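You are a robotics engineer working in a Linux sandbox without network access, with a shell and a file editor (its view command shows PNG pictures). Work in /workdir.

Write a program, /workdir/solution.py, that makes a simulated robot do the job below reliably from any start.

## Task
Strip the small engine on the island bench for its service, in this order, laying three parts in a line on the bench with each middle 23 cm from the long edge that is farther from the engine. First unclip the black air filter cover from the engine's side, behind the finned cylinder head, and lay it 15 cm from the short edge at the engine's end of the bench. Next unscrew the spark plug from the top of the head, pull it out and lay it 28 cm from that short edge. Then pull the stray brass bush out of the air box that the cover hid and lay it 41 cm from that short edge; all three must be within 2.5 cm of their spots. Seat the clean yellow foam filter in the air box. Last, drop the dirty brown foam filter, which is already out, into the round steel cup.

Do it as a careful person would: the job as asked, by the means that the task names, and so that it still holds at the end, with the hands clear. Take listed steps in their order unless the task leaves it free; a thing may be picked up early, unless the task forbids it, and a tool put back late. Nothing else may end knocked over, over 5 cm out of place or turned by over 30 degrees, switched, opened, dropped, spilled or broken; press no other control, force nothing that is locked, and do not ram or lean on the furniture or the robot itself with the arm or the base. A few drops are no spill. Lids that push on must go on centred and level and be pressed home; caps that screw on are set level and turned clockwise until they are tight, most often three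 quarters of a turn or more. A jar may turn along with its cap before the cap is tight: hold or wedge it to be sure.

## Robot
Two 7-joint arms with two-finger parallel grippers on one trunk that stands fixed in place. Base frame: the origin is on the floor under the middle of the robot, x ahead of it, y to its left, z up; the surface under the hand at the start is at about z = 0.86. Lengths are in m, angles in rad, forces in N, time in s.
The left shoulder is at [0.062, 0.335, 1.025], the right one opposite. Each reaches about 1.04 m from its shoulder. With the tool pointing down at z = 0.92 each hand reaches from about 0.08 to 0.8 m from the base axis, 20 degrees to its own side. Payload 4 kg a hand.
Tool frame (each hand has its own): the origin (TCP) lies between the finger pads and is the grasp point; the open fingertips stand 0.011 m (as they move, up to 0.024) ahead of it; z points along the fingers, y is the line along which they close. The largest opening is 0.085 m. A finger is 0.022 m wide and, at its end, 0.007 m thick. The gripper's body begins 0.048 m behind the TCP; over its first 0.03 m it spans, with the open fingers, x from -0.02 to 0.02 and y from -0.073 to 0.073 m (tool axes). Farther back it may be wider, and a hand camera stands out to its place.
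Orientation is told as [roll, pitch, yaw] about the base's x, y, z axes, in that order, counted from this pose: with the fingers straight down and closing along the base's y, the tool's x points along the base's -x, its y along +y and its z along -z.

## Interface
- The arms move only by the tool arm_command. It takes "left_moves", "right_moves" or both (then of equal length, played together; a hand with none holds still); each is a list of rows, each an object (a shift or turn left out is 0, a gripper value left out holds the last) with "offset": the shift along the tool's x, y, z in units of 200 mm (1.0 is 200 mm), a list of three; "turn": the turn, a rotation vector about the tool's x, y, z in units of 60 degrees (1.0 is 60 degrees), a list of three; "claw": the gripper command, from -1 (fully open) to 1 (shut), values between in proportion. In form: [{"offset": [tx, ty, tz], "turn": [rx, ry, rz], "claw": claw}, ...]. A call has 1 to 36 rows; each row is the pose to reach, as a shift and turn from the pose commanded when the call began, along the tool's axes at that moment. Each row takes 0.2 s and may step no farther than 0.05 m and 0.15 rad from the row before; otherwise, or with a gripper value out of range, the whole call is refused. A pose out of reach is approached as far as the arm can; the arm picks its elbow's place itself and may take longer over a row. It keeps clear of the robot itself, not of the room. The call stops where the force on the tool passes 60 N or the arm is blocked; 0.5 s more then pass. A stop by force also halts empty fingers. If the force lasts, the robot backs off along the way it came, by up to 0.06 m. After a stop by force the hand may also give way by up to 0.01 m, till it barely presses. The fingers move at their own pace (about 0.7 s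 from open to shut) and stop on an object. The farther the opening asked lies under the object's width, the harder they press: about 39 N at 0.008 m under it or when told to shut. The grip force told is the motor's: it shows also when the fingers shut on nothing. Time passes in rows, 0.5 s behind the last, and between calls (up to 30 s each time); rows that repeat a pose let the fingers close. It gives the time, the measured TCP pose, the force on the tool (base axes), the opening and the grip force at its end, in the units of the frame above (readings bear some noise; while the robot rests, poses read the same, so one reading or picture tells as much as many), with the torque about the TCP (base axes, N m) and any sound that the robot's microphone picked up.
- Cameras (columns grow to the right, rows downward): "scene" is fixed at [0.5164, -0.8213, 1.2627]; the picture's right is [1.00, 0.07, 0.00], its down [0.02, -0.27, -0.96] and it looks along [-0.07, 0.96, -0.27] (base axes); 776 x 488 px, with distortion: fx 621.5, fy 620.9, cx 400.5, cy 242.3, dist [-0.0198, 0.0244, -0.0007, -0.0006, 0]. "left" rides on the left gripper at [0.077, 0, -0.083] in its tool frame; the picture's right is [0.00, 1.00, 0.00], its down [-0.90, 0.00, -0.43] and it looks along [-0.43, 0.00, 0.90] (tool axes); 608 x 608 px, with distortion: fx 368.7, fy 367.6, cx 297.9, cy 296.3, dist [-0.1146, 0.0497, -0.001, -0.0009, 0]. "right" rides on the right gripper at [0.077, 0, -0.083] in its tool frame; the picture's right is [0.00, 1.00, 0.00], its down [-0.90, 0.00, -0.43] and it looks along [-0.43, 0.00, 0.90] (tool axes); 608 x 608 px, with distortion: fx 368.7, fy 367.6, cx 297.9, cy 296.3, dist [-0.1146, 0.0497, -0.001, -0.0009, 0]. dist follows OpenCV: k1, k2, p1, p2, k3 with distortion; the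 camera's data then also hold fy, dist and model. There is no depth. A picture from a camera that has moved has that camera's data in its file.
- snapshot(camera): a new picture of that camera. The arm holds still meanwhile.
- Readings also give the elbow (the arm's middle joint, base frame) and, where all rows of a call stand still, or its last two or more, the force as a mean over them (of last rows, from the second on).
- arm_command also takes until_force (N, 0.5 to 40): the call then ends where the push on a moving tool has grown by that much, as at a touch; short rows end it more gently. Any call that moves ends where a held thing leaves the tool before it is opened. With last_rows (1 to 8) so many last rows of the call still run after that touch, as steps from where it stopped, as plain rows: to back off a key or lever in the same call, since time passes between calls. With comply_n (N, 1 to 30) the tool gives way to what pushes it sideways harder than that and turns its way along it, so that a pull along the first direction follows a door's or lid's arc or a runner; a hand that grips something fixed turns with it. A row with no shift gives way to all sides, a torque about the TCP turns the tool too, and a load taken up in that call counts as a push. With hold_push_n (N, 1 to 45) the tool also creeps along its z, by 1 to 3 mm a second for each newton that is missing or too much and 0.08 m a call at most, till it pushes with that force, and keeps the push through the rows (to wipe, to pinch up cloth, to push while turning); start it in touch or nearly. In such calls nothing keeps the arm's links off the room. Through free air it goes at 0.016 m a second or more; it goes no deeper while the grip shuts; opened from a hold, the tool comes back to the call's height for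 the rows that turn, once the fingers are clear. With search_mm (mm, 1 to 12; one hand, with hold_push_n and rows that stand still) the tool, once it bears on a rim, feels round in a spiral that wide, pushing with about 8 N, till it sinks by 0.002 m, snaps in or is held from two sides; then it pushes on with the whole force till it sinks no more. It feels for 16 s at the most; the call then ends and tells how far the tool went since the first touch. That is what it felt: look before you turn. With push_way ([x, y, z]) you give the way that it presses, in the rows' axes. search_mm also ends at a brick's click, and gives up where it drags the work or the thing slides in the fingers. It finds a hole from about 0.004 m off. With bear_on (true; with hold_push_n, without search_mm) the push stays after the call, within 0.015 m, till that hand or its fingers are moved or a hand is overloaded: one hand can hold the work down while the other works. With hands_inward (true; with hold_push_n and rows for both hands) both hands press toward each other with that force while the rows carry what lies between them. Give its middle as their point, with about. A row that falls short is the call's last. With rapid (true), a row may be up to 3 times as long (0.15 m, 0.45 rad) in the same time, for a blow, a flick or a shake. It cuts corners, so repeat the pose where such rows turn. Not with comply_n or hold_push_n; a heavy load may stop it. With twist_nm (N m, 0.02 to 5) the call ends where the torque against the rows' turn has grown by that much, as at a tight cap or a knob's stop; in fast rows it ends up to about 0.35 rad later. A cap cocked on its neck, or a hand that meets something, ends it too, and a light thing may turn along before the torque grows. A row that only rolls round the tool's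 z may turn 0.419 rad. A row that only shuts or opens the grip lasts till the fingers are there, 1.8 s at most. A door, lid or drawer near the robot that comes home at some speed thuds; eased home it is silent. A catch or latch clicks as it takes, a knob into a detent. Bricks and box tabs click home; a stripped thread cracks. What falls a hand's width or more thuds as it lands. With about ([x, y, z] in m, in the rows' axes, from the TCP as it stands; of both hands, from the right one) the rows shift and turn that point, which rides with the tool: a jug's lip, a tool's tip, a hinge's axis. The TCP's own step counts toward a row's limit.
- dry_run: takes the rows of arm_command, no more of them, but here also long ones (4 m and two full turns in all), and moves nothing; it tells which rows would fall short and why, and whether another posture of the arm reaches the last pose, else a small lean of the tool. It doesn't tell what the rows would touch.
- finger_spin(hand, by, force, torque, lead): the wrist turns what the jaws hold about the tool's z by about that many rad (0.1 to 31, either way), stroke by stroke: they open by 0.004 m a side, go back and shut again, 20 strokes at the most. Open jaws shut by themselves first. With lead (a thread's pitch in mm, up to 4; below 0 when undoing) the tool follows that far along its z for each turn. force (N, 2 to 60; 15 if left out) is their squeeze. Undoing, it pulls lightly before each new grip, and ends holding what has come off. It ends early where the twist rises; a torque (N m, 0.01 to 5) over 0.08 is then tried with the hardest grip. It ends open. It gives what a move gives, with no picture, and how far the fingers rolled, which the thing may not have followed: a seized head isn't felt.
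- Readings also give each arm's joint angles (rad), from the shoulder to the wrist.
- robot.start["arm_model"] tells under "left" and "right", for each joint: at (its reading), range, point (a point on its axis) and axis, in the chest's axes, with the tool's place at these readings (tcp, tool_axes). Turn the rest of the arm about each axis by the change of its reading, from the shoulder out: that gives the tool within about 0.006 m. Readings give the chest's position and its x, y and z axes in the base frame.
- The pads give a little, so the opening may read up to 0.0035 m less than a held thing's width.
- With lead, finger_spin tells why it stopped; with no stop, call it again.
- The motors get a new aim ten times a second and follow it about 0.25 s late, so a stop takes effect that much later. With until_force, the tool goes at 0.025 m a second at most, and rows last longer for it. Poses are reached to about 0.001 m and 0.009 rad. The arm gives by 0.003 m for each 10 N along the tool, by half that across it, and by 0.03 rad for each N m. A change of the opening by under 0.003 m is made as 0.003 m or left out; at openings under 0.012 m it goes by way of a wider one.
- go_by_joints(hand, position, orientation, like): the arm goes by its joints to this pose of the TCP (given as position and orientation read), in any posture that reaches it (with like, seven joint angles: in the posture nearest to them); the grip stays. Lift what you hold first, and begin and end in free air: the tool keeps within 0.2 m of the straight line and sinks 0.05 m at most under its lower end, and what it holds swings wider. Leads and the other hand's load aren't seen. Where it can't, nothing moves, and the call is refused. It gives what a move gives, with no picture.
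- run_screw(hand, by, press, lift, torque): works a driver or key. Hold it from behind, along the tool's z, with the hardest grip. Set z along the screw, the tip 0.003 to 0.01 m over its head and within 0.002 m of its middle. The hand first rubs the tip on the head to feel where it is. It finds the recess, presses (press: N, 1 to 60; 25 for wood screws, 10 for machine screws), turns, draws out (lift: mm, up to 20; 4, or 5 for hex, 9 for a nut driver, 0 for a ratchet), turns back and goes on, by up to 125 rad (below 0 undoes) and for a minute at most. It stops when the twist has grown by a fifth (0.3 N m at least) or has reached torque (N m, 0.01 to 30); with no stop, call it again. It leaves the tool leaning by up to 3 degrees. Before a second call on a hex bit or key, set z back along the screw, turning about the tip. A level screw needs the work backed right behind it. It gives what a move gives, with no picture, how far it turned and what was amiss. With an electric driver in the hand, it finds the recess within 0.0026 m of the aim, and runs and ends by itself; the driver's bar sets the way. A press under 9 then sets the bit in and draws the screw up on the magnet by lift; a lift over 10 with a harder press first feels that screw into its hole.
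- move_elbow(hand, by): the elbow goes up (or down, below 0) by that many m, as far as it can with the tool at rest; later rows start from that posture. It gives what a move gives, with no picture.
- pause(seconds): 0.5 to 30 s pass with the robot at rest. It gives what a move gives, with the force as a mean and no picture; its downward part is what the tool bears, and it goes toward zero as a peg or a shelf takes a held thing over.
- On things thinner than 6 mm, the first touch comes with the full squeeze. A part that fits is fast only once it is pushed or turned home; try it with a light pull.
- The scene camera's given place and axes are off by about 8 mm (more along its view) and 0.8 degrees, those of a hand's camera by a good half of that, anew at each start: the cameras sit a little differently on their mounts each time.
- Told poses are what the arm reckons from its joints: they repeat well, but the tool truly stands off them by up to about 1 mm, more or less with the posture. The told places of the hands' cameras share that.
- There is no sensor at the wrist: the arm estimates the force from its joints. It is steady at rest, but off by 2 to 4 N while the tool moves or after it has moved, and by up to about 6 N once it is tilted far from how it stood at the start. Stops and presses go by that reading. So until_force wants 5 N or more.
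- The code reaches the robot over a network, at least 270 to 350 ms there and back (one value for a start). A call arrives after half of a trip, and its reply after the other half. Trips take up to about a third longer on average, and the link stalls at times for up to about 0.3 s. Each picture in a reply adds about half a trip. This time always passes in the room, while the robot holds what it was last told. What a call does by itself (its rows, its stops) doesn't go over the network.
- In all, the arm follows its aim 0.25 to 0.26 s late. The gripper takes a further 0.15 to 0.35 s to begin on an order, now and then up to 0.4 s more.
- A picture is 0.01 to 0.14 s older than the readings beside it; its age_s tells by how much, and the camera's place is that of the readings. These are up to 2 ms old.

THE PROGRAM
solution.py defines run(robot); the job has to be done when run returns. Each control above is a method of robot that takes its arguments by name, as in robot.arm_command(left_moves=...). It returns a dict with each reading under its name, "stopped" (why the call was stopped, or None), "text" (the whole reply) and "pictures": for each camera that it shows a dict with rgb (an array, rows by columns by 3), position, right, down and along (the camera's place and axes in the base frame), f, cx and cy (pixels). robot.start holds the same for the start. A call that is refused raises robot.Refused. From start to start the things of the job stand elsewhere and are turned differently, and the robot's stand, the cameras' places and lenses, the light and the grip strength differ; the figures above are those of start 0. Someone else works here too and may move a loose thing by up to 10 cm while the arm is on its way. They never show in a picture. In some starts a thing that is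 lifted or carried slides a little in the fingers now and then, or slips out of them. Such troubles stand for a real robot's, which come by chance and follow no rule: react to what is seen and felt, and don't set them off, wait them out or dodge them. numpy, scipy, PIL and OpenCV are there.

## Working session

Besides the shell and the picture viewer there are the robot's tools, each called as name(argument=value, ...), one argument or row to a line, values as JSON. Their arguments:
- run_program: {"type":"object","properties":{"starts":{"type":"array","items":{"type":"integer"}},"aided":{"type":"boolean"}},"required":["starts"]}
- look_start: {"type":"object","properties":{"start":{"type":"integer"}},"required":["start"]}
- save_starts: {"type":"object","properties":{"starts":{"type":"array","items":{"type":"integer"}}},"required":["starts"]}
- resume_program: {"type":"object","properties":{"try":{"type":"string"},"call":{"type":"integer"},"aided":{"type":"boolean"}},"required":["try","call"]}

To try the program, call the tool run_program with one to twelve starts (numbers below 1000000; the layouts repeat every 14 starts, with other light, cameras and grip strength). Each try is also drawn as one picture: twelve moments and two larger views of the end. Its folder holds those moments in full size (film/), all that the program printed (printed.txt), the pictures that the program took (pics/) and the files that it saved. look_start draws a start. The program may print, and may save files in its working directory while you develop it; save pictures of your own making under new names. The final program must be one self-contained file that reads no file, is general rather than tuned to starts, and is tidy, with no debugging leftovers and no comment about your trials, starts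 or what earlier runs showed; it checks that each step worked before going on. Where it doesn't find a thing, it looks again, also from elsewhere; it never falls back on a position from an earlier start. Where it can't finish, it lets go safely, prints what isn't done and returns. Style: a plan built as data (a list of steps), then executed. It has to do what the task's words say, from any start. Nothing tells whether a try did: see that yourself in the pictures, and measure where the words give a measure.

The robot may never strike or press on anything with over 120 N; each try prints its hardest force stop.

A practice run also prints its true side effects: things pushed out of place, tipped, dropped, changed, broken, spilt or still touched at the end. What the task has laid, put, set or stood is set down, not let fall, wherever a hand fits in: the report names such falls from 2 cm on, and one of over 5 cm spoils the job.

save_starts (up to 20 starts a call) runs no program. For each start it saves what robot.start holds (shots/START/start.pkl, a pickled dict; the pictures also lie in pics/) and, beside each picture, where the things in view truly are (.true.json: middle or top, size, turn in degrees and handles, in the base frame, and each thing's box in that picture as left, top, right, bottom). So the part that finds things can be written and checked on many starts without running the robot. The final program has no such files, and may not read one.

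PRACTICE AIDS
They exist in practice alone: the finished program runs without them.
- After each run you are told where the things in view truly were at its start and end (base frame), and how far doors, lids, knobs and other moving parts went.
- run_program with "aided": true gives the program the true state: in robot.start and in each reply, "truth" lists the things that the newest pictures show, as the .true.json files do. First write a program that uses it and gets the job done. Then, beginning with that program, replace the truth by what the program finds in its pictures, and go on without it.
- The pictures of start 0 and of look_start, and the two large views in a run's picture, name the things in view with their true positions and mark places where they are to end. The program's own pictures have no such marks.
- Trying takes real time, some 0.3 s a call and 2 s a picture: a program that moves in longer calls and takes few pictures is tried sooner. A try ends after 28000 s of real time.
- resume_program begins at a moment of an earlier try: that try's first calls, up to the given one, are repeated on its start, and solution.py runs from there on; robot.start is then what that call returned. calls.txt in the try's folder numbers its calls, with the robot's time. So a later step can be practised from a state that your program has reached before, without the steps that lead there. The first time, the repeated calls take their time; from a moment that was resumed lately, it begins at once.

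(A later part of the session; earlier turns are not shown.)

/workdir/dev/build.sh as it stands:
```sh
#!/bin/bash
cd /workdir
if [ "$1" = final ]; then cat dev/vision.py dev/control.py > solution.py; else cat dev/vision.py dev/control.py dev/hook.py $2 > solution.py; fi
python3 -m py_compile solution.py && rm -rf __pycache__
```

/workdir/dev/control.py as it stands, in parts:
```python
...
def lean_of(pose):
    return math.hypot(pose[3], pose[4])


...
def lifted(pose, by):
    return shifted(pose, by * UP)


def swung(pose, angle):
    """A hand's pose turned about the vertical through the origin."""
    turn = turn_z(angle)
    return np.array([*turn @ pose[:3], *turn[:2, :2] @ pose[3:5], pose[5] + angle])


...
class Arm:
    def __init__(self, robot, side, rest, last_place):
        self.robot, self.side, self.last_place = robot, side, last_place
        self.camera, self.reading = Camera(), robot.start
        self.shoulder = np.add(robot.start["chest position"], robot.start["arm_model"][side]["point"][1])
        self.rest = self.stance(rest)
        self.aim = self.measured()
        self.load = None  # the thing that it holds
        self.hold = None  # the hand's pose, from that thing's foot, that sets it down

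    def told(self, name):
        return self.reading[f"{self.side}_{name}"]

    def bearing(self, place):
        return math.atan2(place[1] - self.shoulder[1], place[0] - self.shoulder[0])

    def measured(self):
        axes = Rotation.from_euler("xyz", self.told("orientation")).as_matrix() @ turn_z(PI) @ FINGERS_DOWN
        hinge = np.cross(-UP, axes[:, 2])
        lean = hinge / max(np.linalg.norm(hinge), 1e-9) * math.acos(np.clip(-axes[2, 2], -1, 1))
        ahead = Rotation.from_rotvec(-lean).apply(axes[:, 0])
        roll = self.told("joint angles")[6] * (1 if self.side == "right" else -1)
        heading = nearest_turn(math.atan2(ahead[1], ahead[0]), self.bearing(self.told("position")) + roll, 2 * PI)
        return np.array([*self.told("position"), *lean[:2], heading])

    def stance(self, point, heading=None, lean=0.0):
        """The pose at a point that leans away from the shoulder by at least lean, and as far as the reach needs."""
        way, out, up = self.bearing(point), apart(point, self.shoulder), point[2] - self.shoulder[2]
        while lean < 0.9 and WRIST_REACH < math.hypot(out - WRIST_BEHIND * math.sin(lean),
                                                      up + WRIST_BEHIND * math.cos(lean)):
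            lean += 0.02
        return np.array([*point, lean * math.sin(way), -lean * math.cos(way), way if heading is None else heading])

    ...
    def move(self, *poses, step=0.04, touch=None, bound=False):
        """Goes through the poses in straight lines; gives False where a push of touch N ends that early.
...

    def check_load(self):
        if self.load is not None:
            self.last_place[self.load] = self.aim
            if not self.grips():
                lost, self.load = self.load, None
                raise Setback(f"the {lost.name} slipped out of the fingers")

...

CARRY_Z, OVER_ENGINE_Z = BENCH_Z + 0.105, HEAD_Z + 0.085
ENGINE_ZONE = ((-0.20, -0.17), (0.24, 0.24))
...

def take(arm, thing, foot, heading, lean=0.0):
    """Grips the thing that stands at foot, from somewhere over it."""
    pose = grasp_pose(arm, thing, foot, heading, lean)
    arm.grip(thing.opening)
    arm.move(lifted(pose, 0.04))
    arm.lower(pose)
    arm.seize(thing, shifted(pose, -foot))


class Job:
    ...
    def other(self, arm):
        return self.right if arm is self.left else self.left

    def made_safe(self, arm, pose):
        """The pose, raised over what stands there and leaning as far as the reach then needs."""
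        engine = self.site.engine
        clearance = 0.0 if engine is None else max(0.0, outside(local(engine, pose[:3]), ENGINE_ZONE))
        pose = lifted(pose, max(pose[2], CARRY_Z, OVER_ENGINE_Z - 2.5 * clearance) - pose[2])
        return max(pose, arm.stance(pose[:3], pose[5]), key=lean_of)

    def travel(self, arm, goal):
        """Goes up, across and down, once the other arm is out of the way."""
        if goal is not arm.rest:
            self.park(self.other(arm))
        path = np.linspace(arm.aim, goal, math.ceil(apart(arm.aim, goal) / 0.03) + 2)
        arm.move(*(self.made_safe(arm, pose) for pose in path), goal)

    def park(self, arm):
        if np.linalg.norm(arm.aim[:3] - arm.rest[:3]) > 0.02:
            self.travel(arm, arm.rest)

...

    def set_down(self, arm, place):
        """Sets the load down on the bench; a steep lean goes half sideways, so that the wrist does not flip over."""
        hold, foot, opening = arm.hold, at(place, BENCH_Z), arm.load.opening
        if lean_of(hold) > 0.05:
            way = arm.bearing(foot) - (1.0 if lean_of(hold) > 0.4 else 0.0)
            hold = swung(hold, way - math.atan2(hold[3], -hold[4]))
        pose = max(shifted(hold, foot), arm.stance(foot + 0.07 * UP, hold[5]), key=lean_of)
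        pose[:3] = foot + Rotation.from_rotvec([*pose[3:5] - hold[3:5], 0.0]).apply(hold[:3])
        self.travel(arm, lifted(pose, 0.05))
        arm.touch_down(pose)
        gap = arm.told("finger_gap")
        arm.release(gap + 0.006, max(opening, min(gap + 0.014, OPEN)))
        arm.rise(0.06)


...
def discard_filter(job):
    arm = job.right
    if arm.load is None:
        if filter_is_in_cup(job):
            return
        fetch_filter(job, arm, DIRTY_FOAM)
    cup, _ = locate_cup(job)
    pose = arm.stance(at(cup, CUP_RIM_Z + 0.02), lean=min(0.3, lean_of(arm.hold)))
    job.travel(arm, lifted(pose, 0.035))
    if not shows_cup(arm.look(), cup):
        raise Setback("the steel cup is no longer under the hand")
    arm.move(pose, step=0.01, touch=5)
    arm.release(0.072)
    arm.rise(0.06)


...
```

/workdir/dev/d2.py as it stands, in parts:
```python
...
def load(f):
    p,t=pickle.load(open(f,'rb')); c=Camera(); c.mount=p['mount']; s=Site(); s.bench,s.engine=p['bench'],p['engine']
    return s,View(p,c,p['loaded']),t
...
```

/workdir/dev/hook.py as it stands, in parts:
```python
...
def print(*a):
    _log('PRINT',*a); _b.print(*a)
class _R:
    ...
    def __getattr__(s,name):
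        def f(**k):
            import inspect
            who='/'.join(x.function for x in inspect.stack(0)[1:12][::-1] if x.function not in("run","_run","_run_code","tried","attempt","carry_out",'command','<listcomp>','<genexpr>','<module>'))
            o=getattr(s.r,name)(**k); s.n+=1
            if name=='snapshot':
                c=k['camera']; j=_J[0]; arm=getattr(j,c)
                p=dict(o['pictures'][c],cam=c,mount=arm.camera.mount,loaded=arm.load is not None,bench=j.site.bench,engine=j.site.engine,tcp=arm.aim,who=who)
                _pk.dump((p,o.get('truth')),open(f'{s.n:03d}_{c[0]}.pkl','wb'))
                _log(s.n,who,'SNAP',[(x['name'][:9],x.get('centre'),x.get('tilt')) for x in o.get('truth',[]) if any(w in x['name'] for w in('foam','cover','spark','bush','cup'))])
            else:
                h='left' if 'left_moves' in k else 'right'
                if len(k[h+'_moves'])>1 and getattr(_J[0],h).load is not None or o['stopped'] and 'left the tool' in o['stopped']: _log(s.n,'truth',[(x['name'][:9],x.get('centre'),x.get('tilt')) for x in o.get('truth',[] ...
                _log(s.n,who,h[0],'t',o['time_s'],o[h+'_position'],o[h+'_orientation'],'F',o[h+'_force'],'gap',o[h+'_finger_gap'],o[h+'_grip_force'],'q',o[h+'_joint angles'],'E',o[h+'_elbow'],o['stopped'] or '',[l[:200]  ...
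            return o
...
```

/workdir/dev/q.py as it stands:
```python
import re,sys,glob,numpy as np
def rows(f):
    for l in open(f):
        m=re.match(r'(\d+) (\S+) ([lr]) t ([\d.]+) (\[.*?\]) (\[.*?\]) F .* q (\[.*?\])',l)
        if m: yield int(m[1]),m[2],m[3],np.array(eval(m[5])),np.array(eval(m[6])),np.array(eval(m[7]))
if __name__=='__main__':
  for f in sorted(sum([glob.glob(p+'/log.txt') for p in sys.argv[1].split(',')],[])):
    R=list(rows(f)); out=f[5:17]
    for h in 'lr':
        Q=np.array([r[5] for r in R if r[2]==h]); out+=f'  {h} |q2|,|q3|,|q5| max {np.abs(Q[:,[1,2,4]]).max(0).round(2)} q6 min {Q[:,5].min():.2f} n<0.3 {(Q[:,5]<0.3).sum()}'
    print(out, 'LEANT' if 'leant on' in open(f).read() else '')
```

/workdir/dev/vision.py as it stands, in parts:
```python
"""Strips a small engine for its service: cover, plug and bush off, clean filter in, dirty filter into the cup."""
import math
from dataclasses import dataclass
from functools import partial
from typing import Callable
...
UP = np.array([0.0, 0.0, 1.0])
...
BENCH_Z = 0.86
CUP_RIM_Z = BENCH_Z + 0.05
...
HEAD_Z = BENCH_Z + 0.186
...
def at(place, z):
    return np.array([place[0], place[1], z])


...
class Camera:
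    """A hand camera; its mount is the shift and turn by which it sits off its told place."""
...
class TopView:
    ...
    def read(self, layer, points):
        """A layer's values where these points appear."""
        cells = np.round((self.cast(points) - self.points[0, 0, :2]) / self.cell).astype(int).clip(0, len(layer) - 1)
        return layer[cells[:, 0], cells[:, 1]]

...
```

View /workdir/z.png

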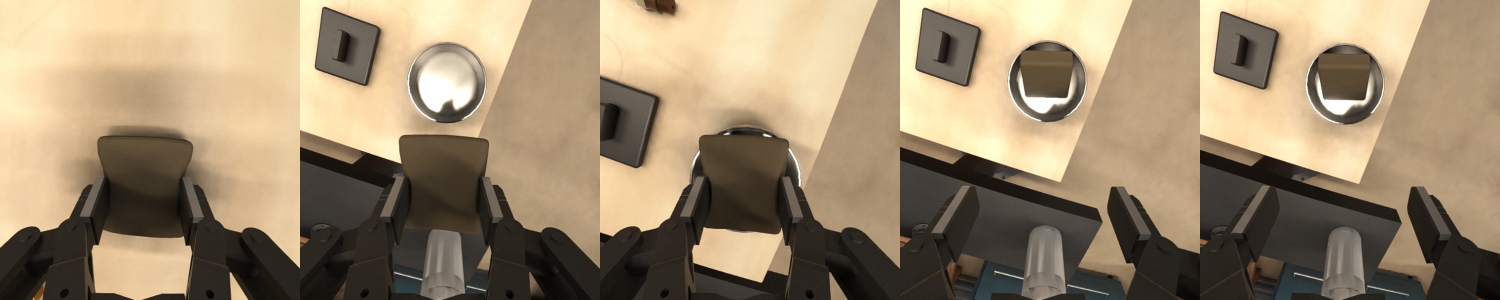

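```bash
cd /workdir && python3 - <<'E'
import sys; sys.path.insert(0,'dev')
from q import *
for r in list(rows('runs/014_start133/log.txt'))[:14]:
    if r[2]=='l': print(r[0],r[1][-30:],r[3].round(2),r[4].round(2),r[5].round(2))
print()
import collections
for f in sorted(glob.glob('runs/01[24]*/log.txt')+glob.glob('runs/011*/log.txt')):
    R=[r for r in rows(f) if r[2]=='l' and r[0]<24]; k=int(np.argmin([r[5][1] for r in R]))
    print(f[5:17],'first',R[0][5][:4].round(2),'min q2',R[k][0],R[k][5][:4].round(2),'last',R[-1][5][:3].round(2))
E
grep -m1 -i "joint" runs/014_start133/calls.txt | cut -c1-200; sed -n 1,4p runs/014_start133/calls.txt | cut -c1-200
```

```text
2 ook_at/travel/park/travel/move [0.34 0.37 1.23] [0.   0.   2.36] [ 1.05 -0.15  1.    1.33  0.13  1.89  0.76]
3 ook_at/travel/park/travel/move [0.35 0.45 1.22] [ 0.   -0.   -2.74] [ 0.73  0.    1.15  1.3  -0.01  1.84  0.02]
10 survey/look_at/travel/move [ 0.26 -0.03  1.19] [-0.    0.15  2.07] [ 1.35  0.13  0.35  1.28 -0.05  1.59  0.06]
12 ight_first/look_at/travel/move [0.38 0.31 1.25] [0.   0.14 3.14] [ 0.95 -0.1   0.78  1.26  0.09  1.8  -0.13]
14 survey/travel/move [0.42 0.31 1.16] [-0.    0.    1.57] [ 0.82  0.14  0.93  1.39 -0.11  1.66  1.66]
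16 survey/travel/move [0.42 0.31 1.16] [ 0.    0.   -2.09] [ 1.14  0.29  1.51  1.4  -0.29  1.72 -0.73]
17 survey/travel/move [0.42 0.31 1.16] [ 0.    0.   -1.57] [ 1.16  0.39  1.68  1.4  -0.4   1.76 -1.12]
19 survey/look_at/travel/move [0.4  0.32 1.18] [0.01 0.15 3.14] [ 1.91  0.18  2.18  1.5  -0.19  1.6   0.26]
21 strip/unclip_cover/travel/move [0.53 0.35 1.13] [ 0.   -0.   -3.14] [ 2.47 -0.54  2.05  1.14  0.47  1.72 -0.29]
22 strip/unclip_cover/take/grip [0.53 0.36 1.13] [-0.   -0.   -3.14] [ 2.48 -0.54  2.05  1.14  0.48  1.72 -0.29]

011_start120 first [ 0.21 -0.03  0.22  1.29] min q2 13 [ 0.26 -0.08  0.1   1.28] last [0.29 0.39 0.4 ]
011_start121 first [-0.54  0.03 -0.04  1.25] min q2 2 [-0.54  0.03 -0.04  1.25] last [-0.22  0.55 -0.18]
011_start122 first [-0.47  0.02  0.03  1.25] min q2 19 [-0.05 -0.04 -0.06  1.47] last [-0.12  0.39 -0.1 ]
011_start123 first [ 0.16 -0.05  0.27  1.31] min q2 2 [ 0.16 -0.05  0.27  1.31] last [0.13 0.52 0.37]
011_start124 first [ 0.11 -0.04  0.23  1.3 ] min q2 13 [ 0.18 -0.06  0.01  1.26] last [0.22 0.39 0.29]
011_start125 first [-0.28  0.02  0.22  1.26] min q2 12 [-0.04 -0.07 -0.05  1.27] last [0.04 0.38 0.16]
012_start122 first [-0.47  0.02  0.03  1.25] min q2 19 [-0.06 -0.04 -0.06  1.47] last [-0.11  0.39 -0.09]
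012_start126 first [-0.23  0.02  0.19  1.27] min q2 3 [-0.22  0.02  0.18  1.28] last [0.06 0.53 0.05]
014_start127 first [-0.35  0.02  0.15  1.26] min q2 2 [-0.35  0.02  0.15  1.26] last [-0.11  0.53  0.07]
014_start128 first [-0.48  0.03 -0.06  1.27] min q2 3 [-0.47  0.03 -0.08  1.27] last [-0.13  0.68 -0.23]
014_start129 first [ 0.17 -0.03  0.18  1.29] min q2 13 [ 0.23 -0.06  0.05  1.25] last [0.25 0.38 0.33]
014_start130 first [ 0.24 -0.05  0.34  1.31] min q2 19 [ 0.49 -0.08  0.44  1.5 ] last [0.26 0.4  0.52]
014_start131 first [-0.38  0.02  0.04  1.27] min q2 2 [-0.38  0.02  0.04  1.27] last [-0.09  0.67 -0.13]
014_start132 first [ 0.17 -0.04  0.21  1.3 ] min q2 13 [ 0.23 -0.05  0.06  1.25] last [0.26 0.38 0.34]
014_start133 first [ 1.05 -0.15  1.    1.33] min q2 21 [ 2.47 -0.54  2.05  1.14] last [ 2.46 -0.53  2.08]
014_start134 first [ 0.18 -0.05  0.21  1.3 ] min q2 20 [ 0.39 -0.05  0.22  1.48] last [0.26 0.39 0.35]
014_start135 first [ 0.36 -0.06  0.46  1.32] min q2 2 [ 0.36 -0.06  0.46  1.32] last [0.08 0.55 0.5 ]
014_start136 first [-0.42  0.02  0.08  1.26] min q2 19 [-0.02 -0.05 -0.01  1.48] last [-0.08  0.39 -0.04]
1 0.2 s snapshot
2 5.3 s arm_command
3 8.2 s arm_command
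4 13.1 s arm_command
```

```bash
cd /workdir && python3 - <<'E'
p='dev/control.py'; s=open(p).read()
def rep(a,b):
    global s
    assert s.count(a)==1,(s.count(a),a); s=s.replace(a,b)
rep('''        self.camera, self.reading = Camera(), robot.start
''','''        self.camera, self.reading = Camera(), robot.start
        self.mirror = 1 if side == "right" else -1
''')
rep('''self.told("joint angles")[6] * (1 if self.side == "right" else -1)''','''self.mirror * self.told("joint angles")[6]''')
rep('''    def check_load(self):''','''    def twisted(self):
        """Whether the shoulder or the wrist has turned over, which costs reach and brings the elbow down."""
        joints = self.told("joint angles")
        return abs(joints[2]) > 1.2 or joints[5] < 0.0

    def untwist(self):
        way = self.bearing(self.aim)
        plain = [self.mirror * way, 0.3, 0.0, 1.4, 0.0, 1.5, self.mirror * (self.aim[5] - way)]
        with suppress(self.robot.Refused):
            self.reading = self.robot.go_by_joints(hand=self.side, position=self.told("position"),
                                                   orientation=self.told("orientation"), like=plain)
        self.aim = self.measured()
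        self.check_load()

    def check_load(self):''')
rep('''            self.park(self.other(arm))
        path =''','''            self.park(self.other(arm))
        if arm.twisted():
            arm.move(self.made_safe(arm, lifted(arm.aim, max(0.0, FREE_AIR_Z - arm.aim[2]))))
            arm.untwist()
        path =''')
rep("CARRY_Z, OVER_ENGINE_Z = BENCH_Z + 0.105, HEAD_Z + 0.085","CARRY_Z, OVER_ENGINE_Z, FREE_AIR_Z = BENCH_Z + 0.105, HEAD_Z + 0.085, HEAD_Z + 0.17")
a=s.index("def take(arm"); b=s.index("    def set_down"); c=s.index("        self.travel(arm, lifted(pose, 0.05))\n        arm.touch_down")
s=s[:a]+'''def delivery_pose(arm, foot):
    """The pose that stands the load at foot. The hand leans outward; if steeply, half sideways to spare the wrist."""
    hold = arm.hold
    if lean_of(hold) > 0.05:
        way = arm.bearing(foot) + (arm.mirror if lean_of(hold) > 0.4 else 0.0)
        hold = swung(hold, way - math.atan2(hold[3], -hold[4]))
    pose = max(hold, arm.stance(foot + 0.07 * UP, hold[5]), key=lean_of)
    return np.array([*foot + Rotation.from_rotvec([*pose[3:5] - hold[3:5], 0.0]).apply(hold[:3]), *pose[3:]])


'''+s[a:b]+'''    def set_down(self, arm, place):
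        pose, opening = delivery_pose(arm, at(place, BENCH_Z)), arm.load.opening
'''+s[c:]
rep('''    pose = arm.stance(at(cup, CUP_RIM_Z + 0.02), lean=min(0.3, lean_of(arm.hold)))
''','''    pose = delivery_pose(arm, at(cup, CUP_RIM_Z - 0.018))
''')
open(p,'w').write(s)
p='dev/vision.py'; s=open(p).read()
rep("import math\n","import math\nfrom contextlib import suppress\n")
open(p,'w').write(s)
p='dev/hook.py'; s=open(p).read()
rep("h='left' if 'left_moves' in k else 'right'","h=k.get('hand') or ('left' if 'left_moves' in k else 'right')")
rep("len(k[h+'_moves'])>1","len(k.get(h+'_moves',[]))>1")
open(p,'w').write(s)
E
cat > /tmp/extra.py <<'E'

def _run(robot):
    job=Job(robot); job.travel(job.left,job.left.rest); print(job.left.told('joint angles'))
E
dev/build.sh dev /tmp/extra.py; grep -h "discard_filter/move" runs/014*/log.txt | awk '{print $6,$7,$8,$9,$10,$11}'
```

```text
[0.6598, -0.1783, 0.9309] [0.004, 0.258, -2.885]
[0.4419, -0.1758, 0.9297] [-0.003, 0.297, -2.747]
[0.3771, -0.2305, 0.9302] [0.002, 0.017, -2.822]
[0.4393, -0.2208, 0.9306] [0.002, 0.059, -2.85]
[0.4504, -0.2036, 0.9306] [0.003, 0.304, -2.811]
[0.5718, -0.2156, 0.9297] [0.002, 0.021, -2.91]
[0.4001, -0.2552, 0.9297] [0.003, 0.021, -2.911]
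[0.6206, -0.1759, 0.9306] [0.002, 0.263, -2.862]
[0.3368, -0.1747, 0.9303] [0.004, 0.061, -2.618]
```

resume_program(
  try="011_start122",
  call=72,
)

```text
start 122: the program ran to its end; ended at 180 s after 3 calls; force stops 0; side effects: none; picture: runs/015_start122/film.png
truly, at the start (base frame, m): air filter cover middle [0.53, 0.355, 1.036], turned 0.0 degrees; island bench top top [1.0, 0.12, 0.86], turned 0.0 degrees; sooty spark plug middle [0.42, 0.32, 1.067], turned 0.0 degrees; new foam air filter middle [0.32, 0.1, 0.872]; engine air box top [0.53, 0.355, 0.989], turned 0.0 degrees; dirty foam air filter middle [0.72, -0.15, 0.872]; steel parts cup middle [0.335, -0.174, 0.885], turned -125.0 degrees; back left head bolt middle [0.376, 0.364, 1.051], turned to 240.0 degrees (shut 0.0, open 240.0); back right head bolt middle [0.464, 0.364, 1.051], turned to 240.0 degrees (shut 0.0, open 240.0); front left head bolt middle [0.376, 0.276, 1.051], turned to 150.0 degrees (shut 0.0, open 240.0); front right head bolt middle [0.464, 0.276, 1.051], turned to 150.0 degrees (shut 0.0, open 240.0); engine flywheel middle [0.328, 0.32, 0.937], turned to 0.0 degrees (shut 0.0, open 360.0)
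truly, at the end (base frame, m): air filter cover middle [0.351, -0.049, 0.876], turned 0.0 degrees; sooty spark plug middle [0.486, -0.039, 0.87], turned 10.0 degrees; new foam air filter middle [0.32, 0.1, 0.872]; engine air box top [0.53, 0.355, 0.989], turned 0.0 degrees; dirty foam air filter middle [0.72, -0.15, 0.872]; steel parts cup middle [0.335, -0.174, 0.885], turned -125.0 degrees; back left head bolt middle [0.376, 0.364, 1.051], turned to 240.0 degrees (shut 0.0, open 240.0); back right head bolt middle [0.464, 0.364, 1.051], turned to 240.0 degrees (shut 0.0, open 240.0); front left head bolt middle [0.376, 0.276, 1.051], turned to 150.0 degrees (shut 0.0, open 240.0); front right head bolt middle [0.464, 0.276, 1.051], turned to 150.0 degrees (shut 0.0, open 240.0); engine flywheel middle [0.328, 0.32, 0.937], turned to 0.0 degrees (shut 0.0, open 360.0); oil filler cap middle [0.508, 0.265, 0.991], turned 0.0 degrees; hex nut middle [0.24, 0.255, 0.868], turned 180.0 degrees; nut bin middle [0.24, 0.22, 0.88], turned 180.0 degrees; hex nut middle [0.24, 0.222, 0.868], turned -160.0 degrees
truly, parts that move: back left head bolt turns from 0 (shut) to 240 (open) degrees: 240 at the start, 240 to 240 on the way, 240 at the end; back right head bolt turns from 0 (shut) to 240 (open) degrees: 240 at the start, 240 to 240 on the way, 240 at the end; front left head bolt turns from 0 (shut) to 240 (open) degrees: 150 at the start, 150 to 150 on the way, 150 at the end; front right head bolt turns from 0 (shut) to 240 (open) degrees: 150 at the start, 150 to 150 on the way, 150 at the end; engine flywheel turns from 0 (shut) to 360 (open) degrees: 0 at the start, 0 to 0 on the way, 0 at the end; front left wheel nut turns from 0 (shut) to 240 (open) degrees: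 150 at the start, 150 to 150 on the way, 150 at the end; back left wheel nut turns from 0 (shut) to 240 (open) degrees: 240 at the start, 240 to 240 on the way, 240 at the end
[0.281, 0.014, 0.709, 1.292, -0.016, 1.843, 0.051]
```

```bash
cd /workdir && grep "go_by\|untwist" runs/015_start122/log.txt | cut -c1-260; awk '($1+0>=72 && $1+0<=99) || $1=="PRINT"' runs/014_start136/log.txt | sed -E "s/\('air filte[^)]*\), //; s/, \('(new foam|bronze).*//; s/stopped in row ([0-9]+) \(left hand\): (the [a-z]+ [a-z]+).*/STOP \1 \2/; s/strip\///; s/ q \[.*E \[[^]]*\]//; s/ F \[[^]]*\]//; s/locate\/look_at\/|travel\///g" | grep -v "grip l" | cut -c1-150
```

```text
2 _run_module_as_main/travel/untwist l t 175.8 [0.4176, 0.0333, 1.2158] [0.002, 0.145, 2.452] F [-0.3, 0.3, 0.6] gap 0.0851 0.0 q [0.852, 0.288, 0.264, 0.984, -0.091, 1.735, 0.065] E [0.144, 0.242, 1.4281]  
72 truth [('sooty spa', [0.42, 0.32, 1.093], 0)
72 remove_plug/rise/move l t 156.2 [0.4156, 0.3123, 1.1013] [-0.005, -0.7, 1.049] gap 0.0209 41.5  
73 truth [('sooty spa', [0.533, -0.001, 0.875], 78)
73 set_down/move l t 161.0 [0.4826, -0.0457, 0.9346] [0.003, 0.619, 1.408] gap 0.0 32.0 STOP 19 the held thing
PRINT unscrew the spark plug and lay it on its spot: the spark plug slipped out of the fingers
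74 back_off/move l t 161.9 [0.4827, -0.0455, 0.9656] [0.002, 0.616, 1.409] gap 0.0 31.7  
75 fetch/move l t 165.2 [0.4248, 0.0069, 1.0582] [0.0, 0.157, 2.414] gap 0.0 30.9  
77 fetch/look SNAP [('sooty spa', [0.54, 0.005, 0.87], 90)
78 fetch/move l t 170.3 [0.5397, 0.0062, 0.9646] [0.007, 0.0, 1.658] gap 0.0852 0.0  
79 fetch/look SNAP [('sooty spa', [0.54, 0.005, 0.87], 90)
81 fetch/take/move l t 173.7 [0.5406, 0.0078, 0.925] [0.005, 0.0, 1.66] gap 0.0451 0.1  
82 fetch/take/lower/move l t 176.1 [0.5402, 0.0079, 0.8848] [-0.003, 0.0, 1.66] gap 0.0451 0.0  
84 truth [('sooty spa', [0.508, 0.01, 0.873], 82)
84 set_down/move l t 180.2 [0.5034, -0.0283, 0.9653] [-0.005, -0.002, 1.66] gap 0.0 30.7 STOP 5 the held thing
PRINT unscrew the spark plug and lay it on its spot: the spark plug slipped out of the fingers
85 fetch/move l t 182.6 [0.4417, 0.0211, 1.0575] [0.0, 0.152, 2.463] gap 0.0 29.9  
87 fetch/look SNAP [('sooty spa', [0.504, 0.013, 0.87], 90)
88 fetch/move l t 188.4 [0.505, 0.0146, 0.966] [0.0, 0.0, 1.257] gap 0.0852 0.1  
89 fetch/look SNAP [('sooty spa', [0.504, 0.013, 0.87], 90)
91 fetch/take/move l t 192.1 [0.506, 0.0164, 0.925] [0.002, -0.002, 1.258] gap 0.0451 0.0  
92 fetch/take/lower/move l t 194.5 [0.5061, 0.0157, 0.8852] [0.002, -0.002, 1.258] gap 0.0451 0.2  
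94 truth [('sooty spa', [0.48, -0.054, 0.921], 90)
94 set_down/move l t 198.5 [0.4813, -0.0506, 0.9357] [-0.002, 0.005, 1.259] gap 0.024 42.5  
95 set_down/touch_down/move l t 199.5 [0.4809, -0.0499, 0.9033] [-0.003, 0.0, 1.258] gap 0.024 41.6  
96 truth [('sooty spa', [0.481, -0.053, 0.872], 90)
96 set_down/touch_down/move l t 201.5 [0.4816, -0.0507, 0.8838] [-0.003, 0.0, 1.258] gap 0.0204 42.3 STOP 6 the force on
99 set_down/rise/move l t 205.6 [0.4821, -0.05, 0.9436] [-0.003, 0.0, 1.258] gap 0.0451 0.0  
PRINT The job is done.
```

```bash
cd /workdir && dev/build.sh && cat dev/vision.py dev/control.py | awk 'length>120{print FILENAME": "FNR": "length}'; cat dev/vision.py dev/control.py | wc -l
```

```text
-: 152: 121
1070
```

run_program(
  starts=[133,131,137,138,139,142],
  aided=true,
)

```text
start 133: the program ran to its end; ended at 552 s after 289 calls; force stops 0; side effects: steel cup was pushed out of place; picture: runs/016_start133/film.png
truly, at the start (base frame, m): air filter cover middle [0.53, 0.355, 1.036], turned 0.0 degrees; island bench top top [1.0, 0.12, 0.86], turned 0.0 degrees; sooty spark plug middle [0.42, 0.32, 1.067], turned 0.0 degrees; new foam air filter middle [0.32, 0.1, 0.872]; engine air box top [0.53, 0.355, 0.989], turned 0.0 degrees; dirty foam air filter middle [0.72, -0.15, 0.872]; steel parts cup middle [0.537, -0.198, 0.885], turned -5.0 degrees; front left head bolt middle [0.376, 0.276, 1.051], turned to 150.0 degrees (shut 0.0, open 240.0); back left head bolt middle [0.376, 0.364, 1.051], turned to 240.0 degrees (shut 0.0, open 240.0); front right head bolt middle [0.464, 0.276, 1.051], turned to 150.0 degrees (shut 0.0, open 240.0); back right head bolt middle [0.464, 0.364, 1.051], turned to 240.0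 degrees (shut 0.0, open 240.0); engine flywheel middle [0.328, 0.32, 0.937], turned to 0.0 degrees (shut 0.0, open 360.0); oil filler cap middle [0.508, 0.265, 0.991], turned 0.0 degrees; nut bin middle [0.24, 0.22, 0.88], turned 180.0 degrees; hex nut middle [0.24, 0.222, 0.868], turned -160.0 degrees; hex nut middle [0.24, 0.189, 0.868], turned -140.0 degrees
truly, at the end (base frame, m): air filter cover middle [0.351, -0.05, 0.876], turned 0.0 degrees; sooty spark plug middle [0.476, -0.046, 0.87], turned 171.0 degrees; bronze bush middle [0.611, -0.05, 0.866], turned 142.0 degrees; new foam air filter middle [0.532, 0.355, 1.001]; engine air box top [0.53, 0.355, 0.989], turned 0.0 degrees; dirty foam air filter middle [0.554, 0.205, 0.899]; steel parts cup middle [0.527, 0.148, 0.892], turned 36.0 degrees; back left head bolt middle [0.376, 0.364, 1.051], turned to 240.0 degrees (shut 0.0, open 240.0); back right head bolt middle [0.464, 0.364, 1.051], turned to 240.0 degrees (shut 0.0, open 240.0); front left head bolt middle [0.376, 0.276, 1.051], turned to 150.0 degrees (shut 0.0, open 240.0); front right head bolt middle [0.464, 0.276, 1.051], turned to 150.0 degrees (shut 0.0, open 240.0); engine flywheel middle [0.328, 0.32, 0.937], turned to 0.0 degrees (shut 0.0, open 360.0); oil filler cap middle [0.508, 0.265, 0.991], turned 0.0 degrees; hex nut middle [0.24, 0.255, 0.868], turned 180.0 degrees; nut bin middle [0.24, 0.22, 0.88], turned 180.0 degrees; hex nut middle [0.24, 0.222, 0.868], turned -160.0 degrees
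truly, parts that move: front left head bolt turns from 0 (shut) to 240 (open) degrees: 150 at the start, 150 to 150 on the way, 150 at the end; back left head bolt turns from 0 (shut) to 240 (open) degrees: 240 at the start, 240 to 240 on the way, 240 at the end; front right head bolt turns from 0 (shut) to 240 (open) degrees: 150 at the start, 150 to 150 on the way, 150 at the end; back right head bolt turns from 0 (shut) to 240 (open) degrees: 240 at the start, 240 to 240 on the way, 240 at the end; engine flywheel turns from 0 (shut) to 360 (open) degrees: 0 at the start, 0 to 0 on the way, 0 at the end; front left wheel nut turns from 0 (shut) to 240 (open) degrees: 150 at the start, 150 to 150 on the way, 150 at the end; back left wheel nut turns from 0 (shut) to 240 (open) degrees: 240 at the start, 240 to 240 on the way, 240 at the end; front right wheel nut turns from 0 (shut) to 240 (open) degrees: 240 at the start, 240 to 240 on the way, 240 at the end
drop the dirty filter into the steel cup: the steel cup was not found
drop the dirty filter into the steel cup: the steel cup was not found
drop the dirty filter into the steel cup: the steel cup was not found
drop the dirty filter into the steel cup: the dirty filter slipped out of the fingers
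drop the dirty filter into the steel cup: the dirty filter was not found
drop the dirty filter into the steel cup: the dirty filter was not found
Not done: drop the dirty filter into the steel cup

start 131: the program ran to its end; ended at 244 s after 119 calls; force stops 0; side effects: none; picture: runs/016_start131/film.png
truly, at the start (base frame, m): air filter cover middle [0.63, 0.355, 1.036], turned 0.0 degrees; island bench top top [1.1, 0.12, 0.86], turned 0.0 degrees; sooty spark plug middle [0.52, 0.32, 1.067], turned 0.0 degrees; new foam air filter middle [0.42, 0.1, 0.872]; engine air box top [0.63, 0.355, 0.989], turned 0.0 degrees; dirty foam air filter middle [0.82, -0.15, 0.872]; steel parts cup middle [0.447, -0.206, 0.885], turned -162.0 degrees; back left head bolt middle [0.476, 0.364, 1.051], turned to 240.0 degrees (shut 0.0, open 240.0); front left head bolt middle [0.476, 0.276, 1.051], turned to 150.0 degrees (shut 0.0, open 240.0); front right head bolt middle [0.564, 0.276, 1.051], turned to 150.0 degrees (shut 0.0, open 240.0); back right head bolt middle [0.564, 0.364, 1.051], turned to 240.0 degrees (shut 0.0, open 240.0)
truly, at the end (base frame, m): air filter cover middle [0.45, -0.05, 0.876], turned 0.0 degrees; sooty spark plug middle [0.507, 0.283, 1.056], turned 154.0 degrees; bronze bush middle [0.63, 0.355, 0.995], turned 180.0 degrees; new foam air filter middle [0.42, 0.1, 0.872]; engine air box top [0.63, 0.355, 0.989], turned 0.0 degrees; dirty foam air filter middle [0.82, -0.15, 0.872]; steel parts cup middle [0.447, -0.206, 0.885], turned -162.0 degrees; back left head bolt middle [0.476, 0.364, 1.051], turned to 240.0 degrees (shut 0.0, open 240.0); front left head bolt middle [0.476, 0.276, 1.051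], turned to 150.0 degrees (shut 0.0, open 240.0); back right head bolt middle [0.564, 0.364, 1.051], turned to 240.0 degrees (shut 0.0, open 240.0); engine flywheel middle [0.428, 0.32, 0.937], turned to 0.0 degrees (shut 0.0, open 360.0); front right head bolt middle [0.564, 0.276, 1.051], turned to 150.0 degrees (shut 0.0, open 240.0); oil filler cap middle [0.608, 0.265, 0.991], turned 0.0 degrees; hex nut middle [0.34, 0.255, 0.868], turned 180.0 degrees; nut bin middle [0.34, 0.22, 0.88], turned 180.0 degrees; hex nut middle [0.34, 0.222, 0.868], turned -160.0 degrees
truly, parts that move: back left head bolt turns from 0 (shut) to 240 (open) degrees: 240 at the start, 240 to 240 on the way, 240 at the end; front left head bolt turns from 0 (shut) to 240 (open) degrees: 150 at the start, 150 to 150 on the way, 150 at the end; front right head bolt turns from 0 (shut) to 240 (open) degrees: 150 at the start, 150 to 150 on the way, 150 at the end; back right head bolt turns from 0 (shut) to 240 (open) degrees: 240 at the start, 240 to 240 on the way, 240 at the end; engine flywheel turns from 0 (shut) to 360 (open) degrees: 0 at the start, 0 to 0 on the way, 0 at the end; front left wheel nut turns from 0 (shut) to 240 (open) degrees: 150 at the start, 150 to 150 on the way, 150 at the end; back left wheel nut turns from 0 (shut) to 240 (open) degrees: 240 at the start, 240 to 240 on the way, 240 at the end; front right wheel nut turns from 0 (shut) to 240 (open) degrees: 240 at the start, 240 to 240 on the way, 240 at the end
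unscrew the spark plug and lay it on its spot: the spark plug slipped out of the fingers
unscrew the spark plug and lay it on its spot: something is in the hand's way
unscrew the spark plug and lay it on its spot: something is in the hand's way
unscrew the spark plug and lay it on its spot: something is in the hand's way
unscrew the spark plug and lay it on its spot: something is in the hand's way
unscrew the spark plug and lay it on its spot: something is in the hand's way
Not done: unscrew the spark plug and lay it on its spot; pull out the brass bush and lay it on its spot; seat the clean filter in the air box; drop the dirty filter into the steel cup

start 137: the program ran to its end; ended at 323 s after 167 calls; force stops 0; side effects: none; picture: runs/016_start137/film.png
truly, at the start (base frame, m): air filter cover middle [0.58, 0.355, 1.036], turned 0.0 degrees; island bench top top [1.05, 0.12, 0.86], turned 0.0 degrees; sooty spark plug middle [0.47, 0.32, 1.067], turned 0.0 degrees; new foam air filter middle [0.37, 0.1, 0.872]; engine air box top [0.58, 0.355, 0.989], turned 0.0 degrees; dirty foam air filter middle [0.77, -0.15, 0.872]; steel parts cup middle [0.337, -0.17, 0.885], turned -11.0 degrees; back left head bolt middle [0.426, 0.364, 1.051], turned to 240.0 degrees (shut 0.0, open 240.0); back right head bolt middle [0.514, 0.364, 1.051], turned to 240.0 degrees (shut 0.0, open 240.0); front left head bolt middle [0.426, 0.276, 1.051], turned to 150.0 degrees (shut 0.0, open 240.0); engine flywheel middle [0.378, 0.32, 0.937], turned to 0.0 degrees (shut 0.0, open 360.0)
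truly, at the end (base frame, m): air filter cover middle [0.401, -0.049, 0.876], turned 0.0 degrees; sooty spark plug middle [0.524, -0.046, 0.87], turned 174.0 degrees; bronze bush middle [0.66, -0.05, 0.866], turned 162.0 degrees; new foam air filter middle [0.58, 0.354, 1.001]; engine air box top [0.58, 0.355, 0.989], turned 0.0 degrees; dirty foam air filter middle [0.337, -0.173, 0.875]; steel parts cup middle [0.337, -0.172, 0.885], turned -12.0 degrees; back left head bolt middle [0.426, 0.364, 1.051], turned to 240.0 degrees (shut 0.0, open 240.0); back right head bolt middle [0.514, 0.364, 1.051], turned to 240.0 degrees (shut 0.0, open 240.0); front left head bolt middle [0.426, 0.276, 1.051], turned to 150.0 degrees (shut 0.0, open 240.0); front right head bolt middle [0.514, 0.276, 1.051], turned to 150.0 degrees (shut 0.0, open 240.0); engine flywheel middle [0.378, 0.32, 0.937], turned to 0.0 degrees (shut 0.0, open 360.0); oil filler cap middle [0.558, 0.265, 0.991], turned 0.0 degrees; hex nut middle [0.29, 0.255, 0.868], turned 180.0 degrees; nut bin middle [0.29, 0.22, 0.88], turned 180.0 degrees
truly, parts that move: back left head bolt turns from 0 (shut) to 240 (open) degrees: 240 at the start, 240 to 240 on the way, 240 at the end; back right head bolt turns from 0 (shut) to 240 (open) degrees: 240 at the start, 240 to 240 on the way, 240 at the end; front left head bolt turns from 0 (shut) to 240 (open) degrees: 150 at the start, 150 to 150 on the way, 150 at the end; engine flywheel turns from 0 (shut) to 360 (open) degrees: 0 at the start, 0 to 0 on the way, 0 at the end; front right head bolt turns from 0 (shut) to 240 (open) degrees: 150 at the start, 150 to 150 on the way, 150 at the end; front left wheel nut turns from 0 (shut) to 240 (open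) degrees: 150 at the start, 150 to 150 on the way, 150 at the end; back left wheel nut turns from 0 (shut) to 240 (open) degrees: 240 at the start, 240 to 240 on the way, 240 at the end; front right wheel nut turns from 0 (shut) to 240 (open) degrees: 240 at the start, 240 to 240 on the way, 240 at the end
pull out the brass bush and lay it on its spot: the brass bush slipped out of the fingers
The job is done.

start 138: the program ran to its end; ended at 394 s after 200 calls; force stops 0; side effects: steel cup was pushed out of place; steel cup was dropped, not set down; picture: runs/016_start138/film.png
truly, at the start (base frame, m): air filter cover middle [0.53, 0.305, 1.036], turned 0.0 degrees; island bench top top [1.0, 0.07, 0.86], turned 0.0 degrees; sooty spark plug middle [0.42, 0.27, 1.067], turned 0.0 degrees; new foam air filter middle [0.32, 0.05, 0.872]; engine air box top [0.53, 0.305, 0.989], turned 0.0 degrees; dirty foam air filter middle [0.72, -0.2, 0.872]; steel parts cup middle [0.464, -0.265, 0.885], turned 167.0 degrees; front left head bolt middle [0.376, 0.226, 1.051], turned to 150.0 degrees (shut 0.0, open 240.0); back left head bolt middle [0.376, 0.314, 1.051], turned to 240.0 degrees (shut 0.0, open 240.0); front right head bolt middle [0.464, 0.226, 1.051], turned to 150.0 degrees (shut 0.0, open 240.0); back right head bolt middle [0.464, 0.314, 1.051], turned to 240.0 degrees (shut 0.0, open 240.0); engine flywheel middle [0.328, 0.27, 0.937], turned to 0.0 degrees (shut 0.0, open 360.0); oil filler cap middle [0.508, 0.215, 0.991], turned 0.0 degrees; nut bin middle [0.24, 0.17, 0.88], turned 180.0 degrees; hex nut middle [0.24, 0.205, 0.868], turned 180.0 degrees; hex nut middle [0.24, 0.172, 0.868], turned -160.0 degrees
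truly, at the end (base frame, m): air filter cover middle [0.352, -0.1, 0.876], turned 0.0 degrees; sooty spark plug middle [0.473, -0.097, 0.87], turned 166.0 degrees; bronze bush middle [0.611, -0.102, 0.866], turned 145.0 degrees; new foam air filter middle [0.53, 0.305, 1.001]; engine air box top [0.53, 0.305, 0.989], turned 0.0 degrees; dirty foam air filter middle [0.538, 0.065, 0.899]; steel parts cup middle [0.538, 0.076, 0.891], turned -166.0 degrees; back left head bolt middle [0.376, 0.314, 1.051], turned to 240.0 degrees (shut 0.0, open 240.0); back right head bolt middle [0.464, 0.314, 1.051], turned to 240.0 degrees (shut 0.0, open 240.0); front left head bolt middle [0.376, 0.226, 1.051], turned to 150.0 degrees (shut 0.0, open 240.0); front right head bolt middle [0.464, 0.226, 1.051], turned to 150.0 degrees (shut 0.0, open 240.0); engine flywheel middle [0.328, 0.27, 0.937], turned to 0.0 degrees (shut 0.0, open 360.0); oil filler cap middle [0.508, 0.215, 0.991], turned 0.0 degrees; hex nut middle [0.24, 0.205, 0.868], turned 180.0 degrees
truly, parts that move: front left head bolt turns from 0 (shut) to 240 (open) degrees: 150 at the start, 150 to 150 on the way, 150 at the end; back left head bolt turns from 0 (shut) to 240 (open) degrees: 240 at the start, 240 to 240 on the way, 240 at the end; front right head bolt turns from 0 (shut) to 240 (open) degrees: 150 at the start, 150 to 150 on the way, 150 at the end; back right head bolt turns from 0 (shut) to 240 (open) degrees: 240 at the start, 240 to 240 on the way, 240 at the end; engine flywheel turns from 0 (shut) to 360 (open) degrees: 0 at the start, 0 to 0 on the way, 0 at the end; front left wheel nut turns from 0 (shut) to 240 (open) degrees: 150 at the start, 150 to 150 on the way, 150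 at the end; back left wheel nut turns from 0 (shut) to 240 (open) degrees: 240 at the start, 240 to 240 on the way, 240 at the end; front right wheel nut turns from 0 (shut) to 240 (open) degrees: 240 at the start, 240 to 240 on the way, 240 at the end
drop the dirty filter into the steel cup: the steel cup was not found
The job is done.

start 139: the program ran to its end; ended at 371 s after 197 calls; force stops 0; side effects: steel cup was pushed out of place; picture: runs/016_start139/film.png
truly, at the start (base frame, m): air filter cover middle [0.53, 0.355, 1.036], turned 0.0 degrees; island bench top top [1.0, 0.12, 0.86], turned 0.0 degrees; sooty spark plug middle [0.42, 0.32, 1.067], turned 0.0 degrees; new foam air filter middle [0.32, 0.1, 0.872]; engine air box top [0.53, 0.355, 0.989], turned 0.0 degrees; dirty foam air filter middle [0.72, -0.15, 0.872]; steel parts cup middle [0.554, -0.183, 0.885], turned 132.0 degrees; back left head bolt middle [0.376, 0.364, 1.051], turned to 240.0 degrees (shut 0.0, open 240.0); back right head bolt middle [0.464, 0.364, 1.051], turned to 240.0 degrees (shut 0.0, open 240.0); front left head bolt middle [0.376, 0.276, 1.051], turned to 150.0 degrees (shut 0.0, open 240.0); front right head bolt middle [0.464, 0.276, 1.051], turned to 150.0 degrees (shut 0.0, open 240.0); engine flywheel middle [0.328, 0.32, 0.937], turned to 0.0 degrees (shut 0.0, open 360.0)
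truly, at the end (base frame, m): air filter cover middle [0.35, -0.052, 0.876], turned 0.0 degrees; island bench top top [1.0, 0.12, 0.86], turned 0.0 degrees; sooty spark plug middle [0.476, -0.048, 0.87], turned 171.0 degrees; bronze bush middle [0.611, -0.051, 0.866], turned 143.0 degrees; new foam air filter middle [0.53, 0.355, 1.001]; engine air box top [0.53, 0.355, 0.989], turned 0.0 degrees; dirty foam air filter middle [0.602, 0.093, 0.881]; steel parts cup middle [0.603, 0.093, 0.891], turned 176.0 degrees; back left head bolt middle [0.376, 0.364, 1.051], turned to 240.0 degrees (shut 0.0, open 240.0); back right head bolt middle [0.464, 0.364, 1.051], turned to 240.0 degrees (shut 0.0, open 240.0); front left head bolt middle [0.376, 0.276, 1.051], turned to 150.0 degrees (shut 0.0, open 240.0); front right head bolt middle [0.464, 0.276, 1.051], turned to 150.0 degrees (shut 0.0, open 240.0); engine flywheel middle [0.328, 0.32, 0.937], turned to 0.0 degrees (shut 0.0, open 360.0); oil filler cap middle [0.508, 0.265, 0.991], turned 0.0 degrees; hex nut middle [0.24, 0.255, 0.868], turned -180.0 degrees; nut bin middle [0.24, 0.22, 0.88], turned -180.0 degrees
truly, parts that move: back left head bolt turns from 0 (shut) to 240 (open) degrees: 240 at the start, 240 to 240 on the way, 240 at the end; back right head bolt turns from 0 (shut) to 240 (open) degrees: 240 at the start, 240 to 240 on the way, 240 at the end; front left head bolt turns from 0 (shut) to 240 (open) degrees: 150 at the start, 150 to 150 on the way, 150 at the end; front right head bolt turns from 0 (shut) to 240 (open) degrees: 150 at the start, 150 to 150 on the way, 150 at the end; engine flywheel turns from 0 (shut) to 360 (open) degrees: 0 at the start, 0 to 0 on the way, 0 at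 the end; front left wheel nut turns from 0 (shut) to 240 (open) degrees: 150 at the start, 150 to 150 on the way, 150 at the end; back left wheel nut turns from 0 (shut) to 240 (open) degrees: 240 at the start, 240 to 240 on the way, 240 at the end; grease gun lever turns from 0 (shut) to 14 (open) degrees: -0 at the start, -0 to -0 on the way, -0 at the end
drop the dirty filter into the steel cup: the steel cup was not found
The job is done.

start 142: the program ran to its end; ended at 467 s after 244 calls; force stops 0; side effects: none; picture: runs/016_start142/film.png
truly, at the start (base frame, m): air filter cover middle [0.63, 0.355, 1.036], turned 0.0 degrees; island bench top top [1.1, 0.12, 0.86], turned 0.0 degrees; sooty spark plug middle [0.52, 0.32, 1.067], turned 0.0 degrees; new foam air filter middle [0.42, 0.1, 0.872]; engine air box top [0.63, 0.355, 0.989], turned 0.0 degrees; dirty foam air filter middle [0.82, -0.15, 0.872]; steel parts cup middle [0.44, -0.175, 0.885], turned 78.0 degrees; back left head bolt middle [0.476, 0.364, 1.051], turned to 240.0 degrees (shut 0.0, open 240.0); back right head bolt middle [0.564, 0.364, 1.051], turned to 240.0 degrees (shut 0.0, open 240.0); front left head bolt middle [0.476, 0.276, 1.051], turned to 150.0 degrees (shut 0.0, open 240.0)
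truly, at the end (base frame, m): air filter cover middle [0.448, -0.049, 0.876], turned 2.0 degrees; sooty spark plug middle [0.575, -0.048, 0.87], turned 178.0 degrees; bronze bush middle [0.709, -0.047, 0.866], turned 146.0 degrees; new foam air filter middle [0.631, 0.354, 1.001]; engine air box top [0.63, 0.355, 0.989], turned 0.0 degrees; dirty foam air filter middle [0.439, -0.179, 0.875]; steel parts cup middle [0.44, -0.179, 0.885], turned 79.0 degrees; back left head bolt middle [0.476, 0.364, 1.051], turned to 240.0 degrees (shut 0.0, open 240.0); front left head bolt middle [0.476, 0.276, 1.051], turned to 150.0 degrees (shut 0.0, open 240.0); back right head bolt middle [0.564, 0.364, 1.051], turned to 240.0 degrees (shut 0.0, open 240.0); engine flywheel middle [0.428, 0.32, 0.937], turned to 0.0 degrees (shut 0.0, open 360.0); front right head bolt middle [0.564, 0.276, 1.051], turned to 150.0 degrees (shut 0.0, open 240.0); oil filler cap middle [0.608, 0.265, 0.991], turned 0.0 degrees; hex nut middle [0.34, 0.255, 0.868], turned 180.0 degrees; nut bin middle [0.34, 0.22, 0.88], turned 180.0 degrees; hex nut middle [0.34, 0.222, 0.868], turned -160.0 degrees
truly, parts that move: back left head bolt turns from 0 (shut) to 240 (open) degrees: 240 at the start, 240 to 240 on the way, 240 at the end; back right head bolt turns from 0 (shut) to 240 (open) degrees: 240 at the start, 240 to 240 on the way, 240 at the end; front left head bolt turns from 0 (shut) to 240 (open) degrees: 150 at the start, 150 to 150 on the way, 150 at the end; engine flywheel turns from 0 (shut) to 360 (open) degrees: 0 at the start, 0 to 0 on the way, 0 at the end; front right head bolt turns from 0 (shut) to 240 (open) degrees: 150 at the start, 150 to 150 on the way, 150 at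 the end; front left wheel nut turns from 0 (shut) to 240 (open) degrees: 150 at the start, 150 to 150 on the way, 150 at the end; back left wheel nut turns from 0 (shut) to 240 (open) degrees: 240 at the start, 240 to 240 on the way, 240 at the end; front right wheel nut turns from 0 (shut) to 240 (open) degrees: 240 at the start, 240 to 240 on the way, 240 at the end
unclip the air filter cover and lay it on its spot: the air filter cover slipped out of the fingers
unclip the air filter cover and lay it on its spot: not right yet
pull out the brass bush and lay it on its spot: the bush lies too near to the air box's wall
The job is done.
```

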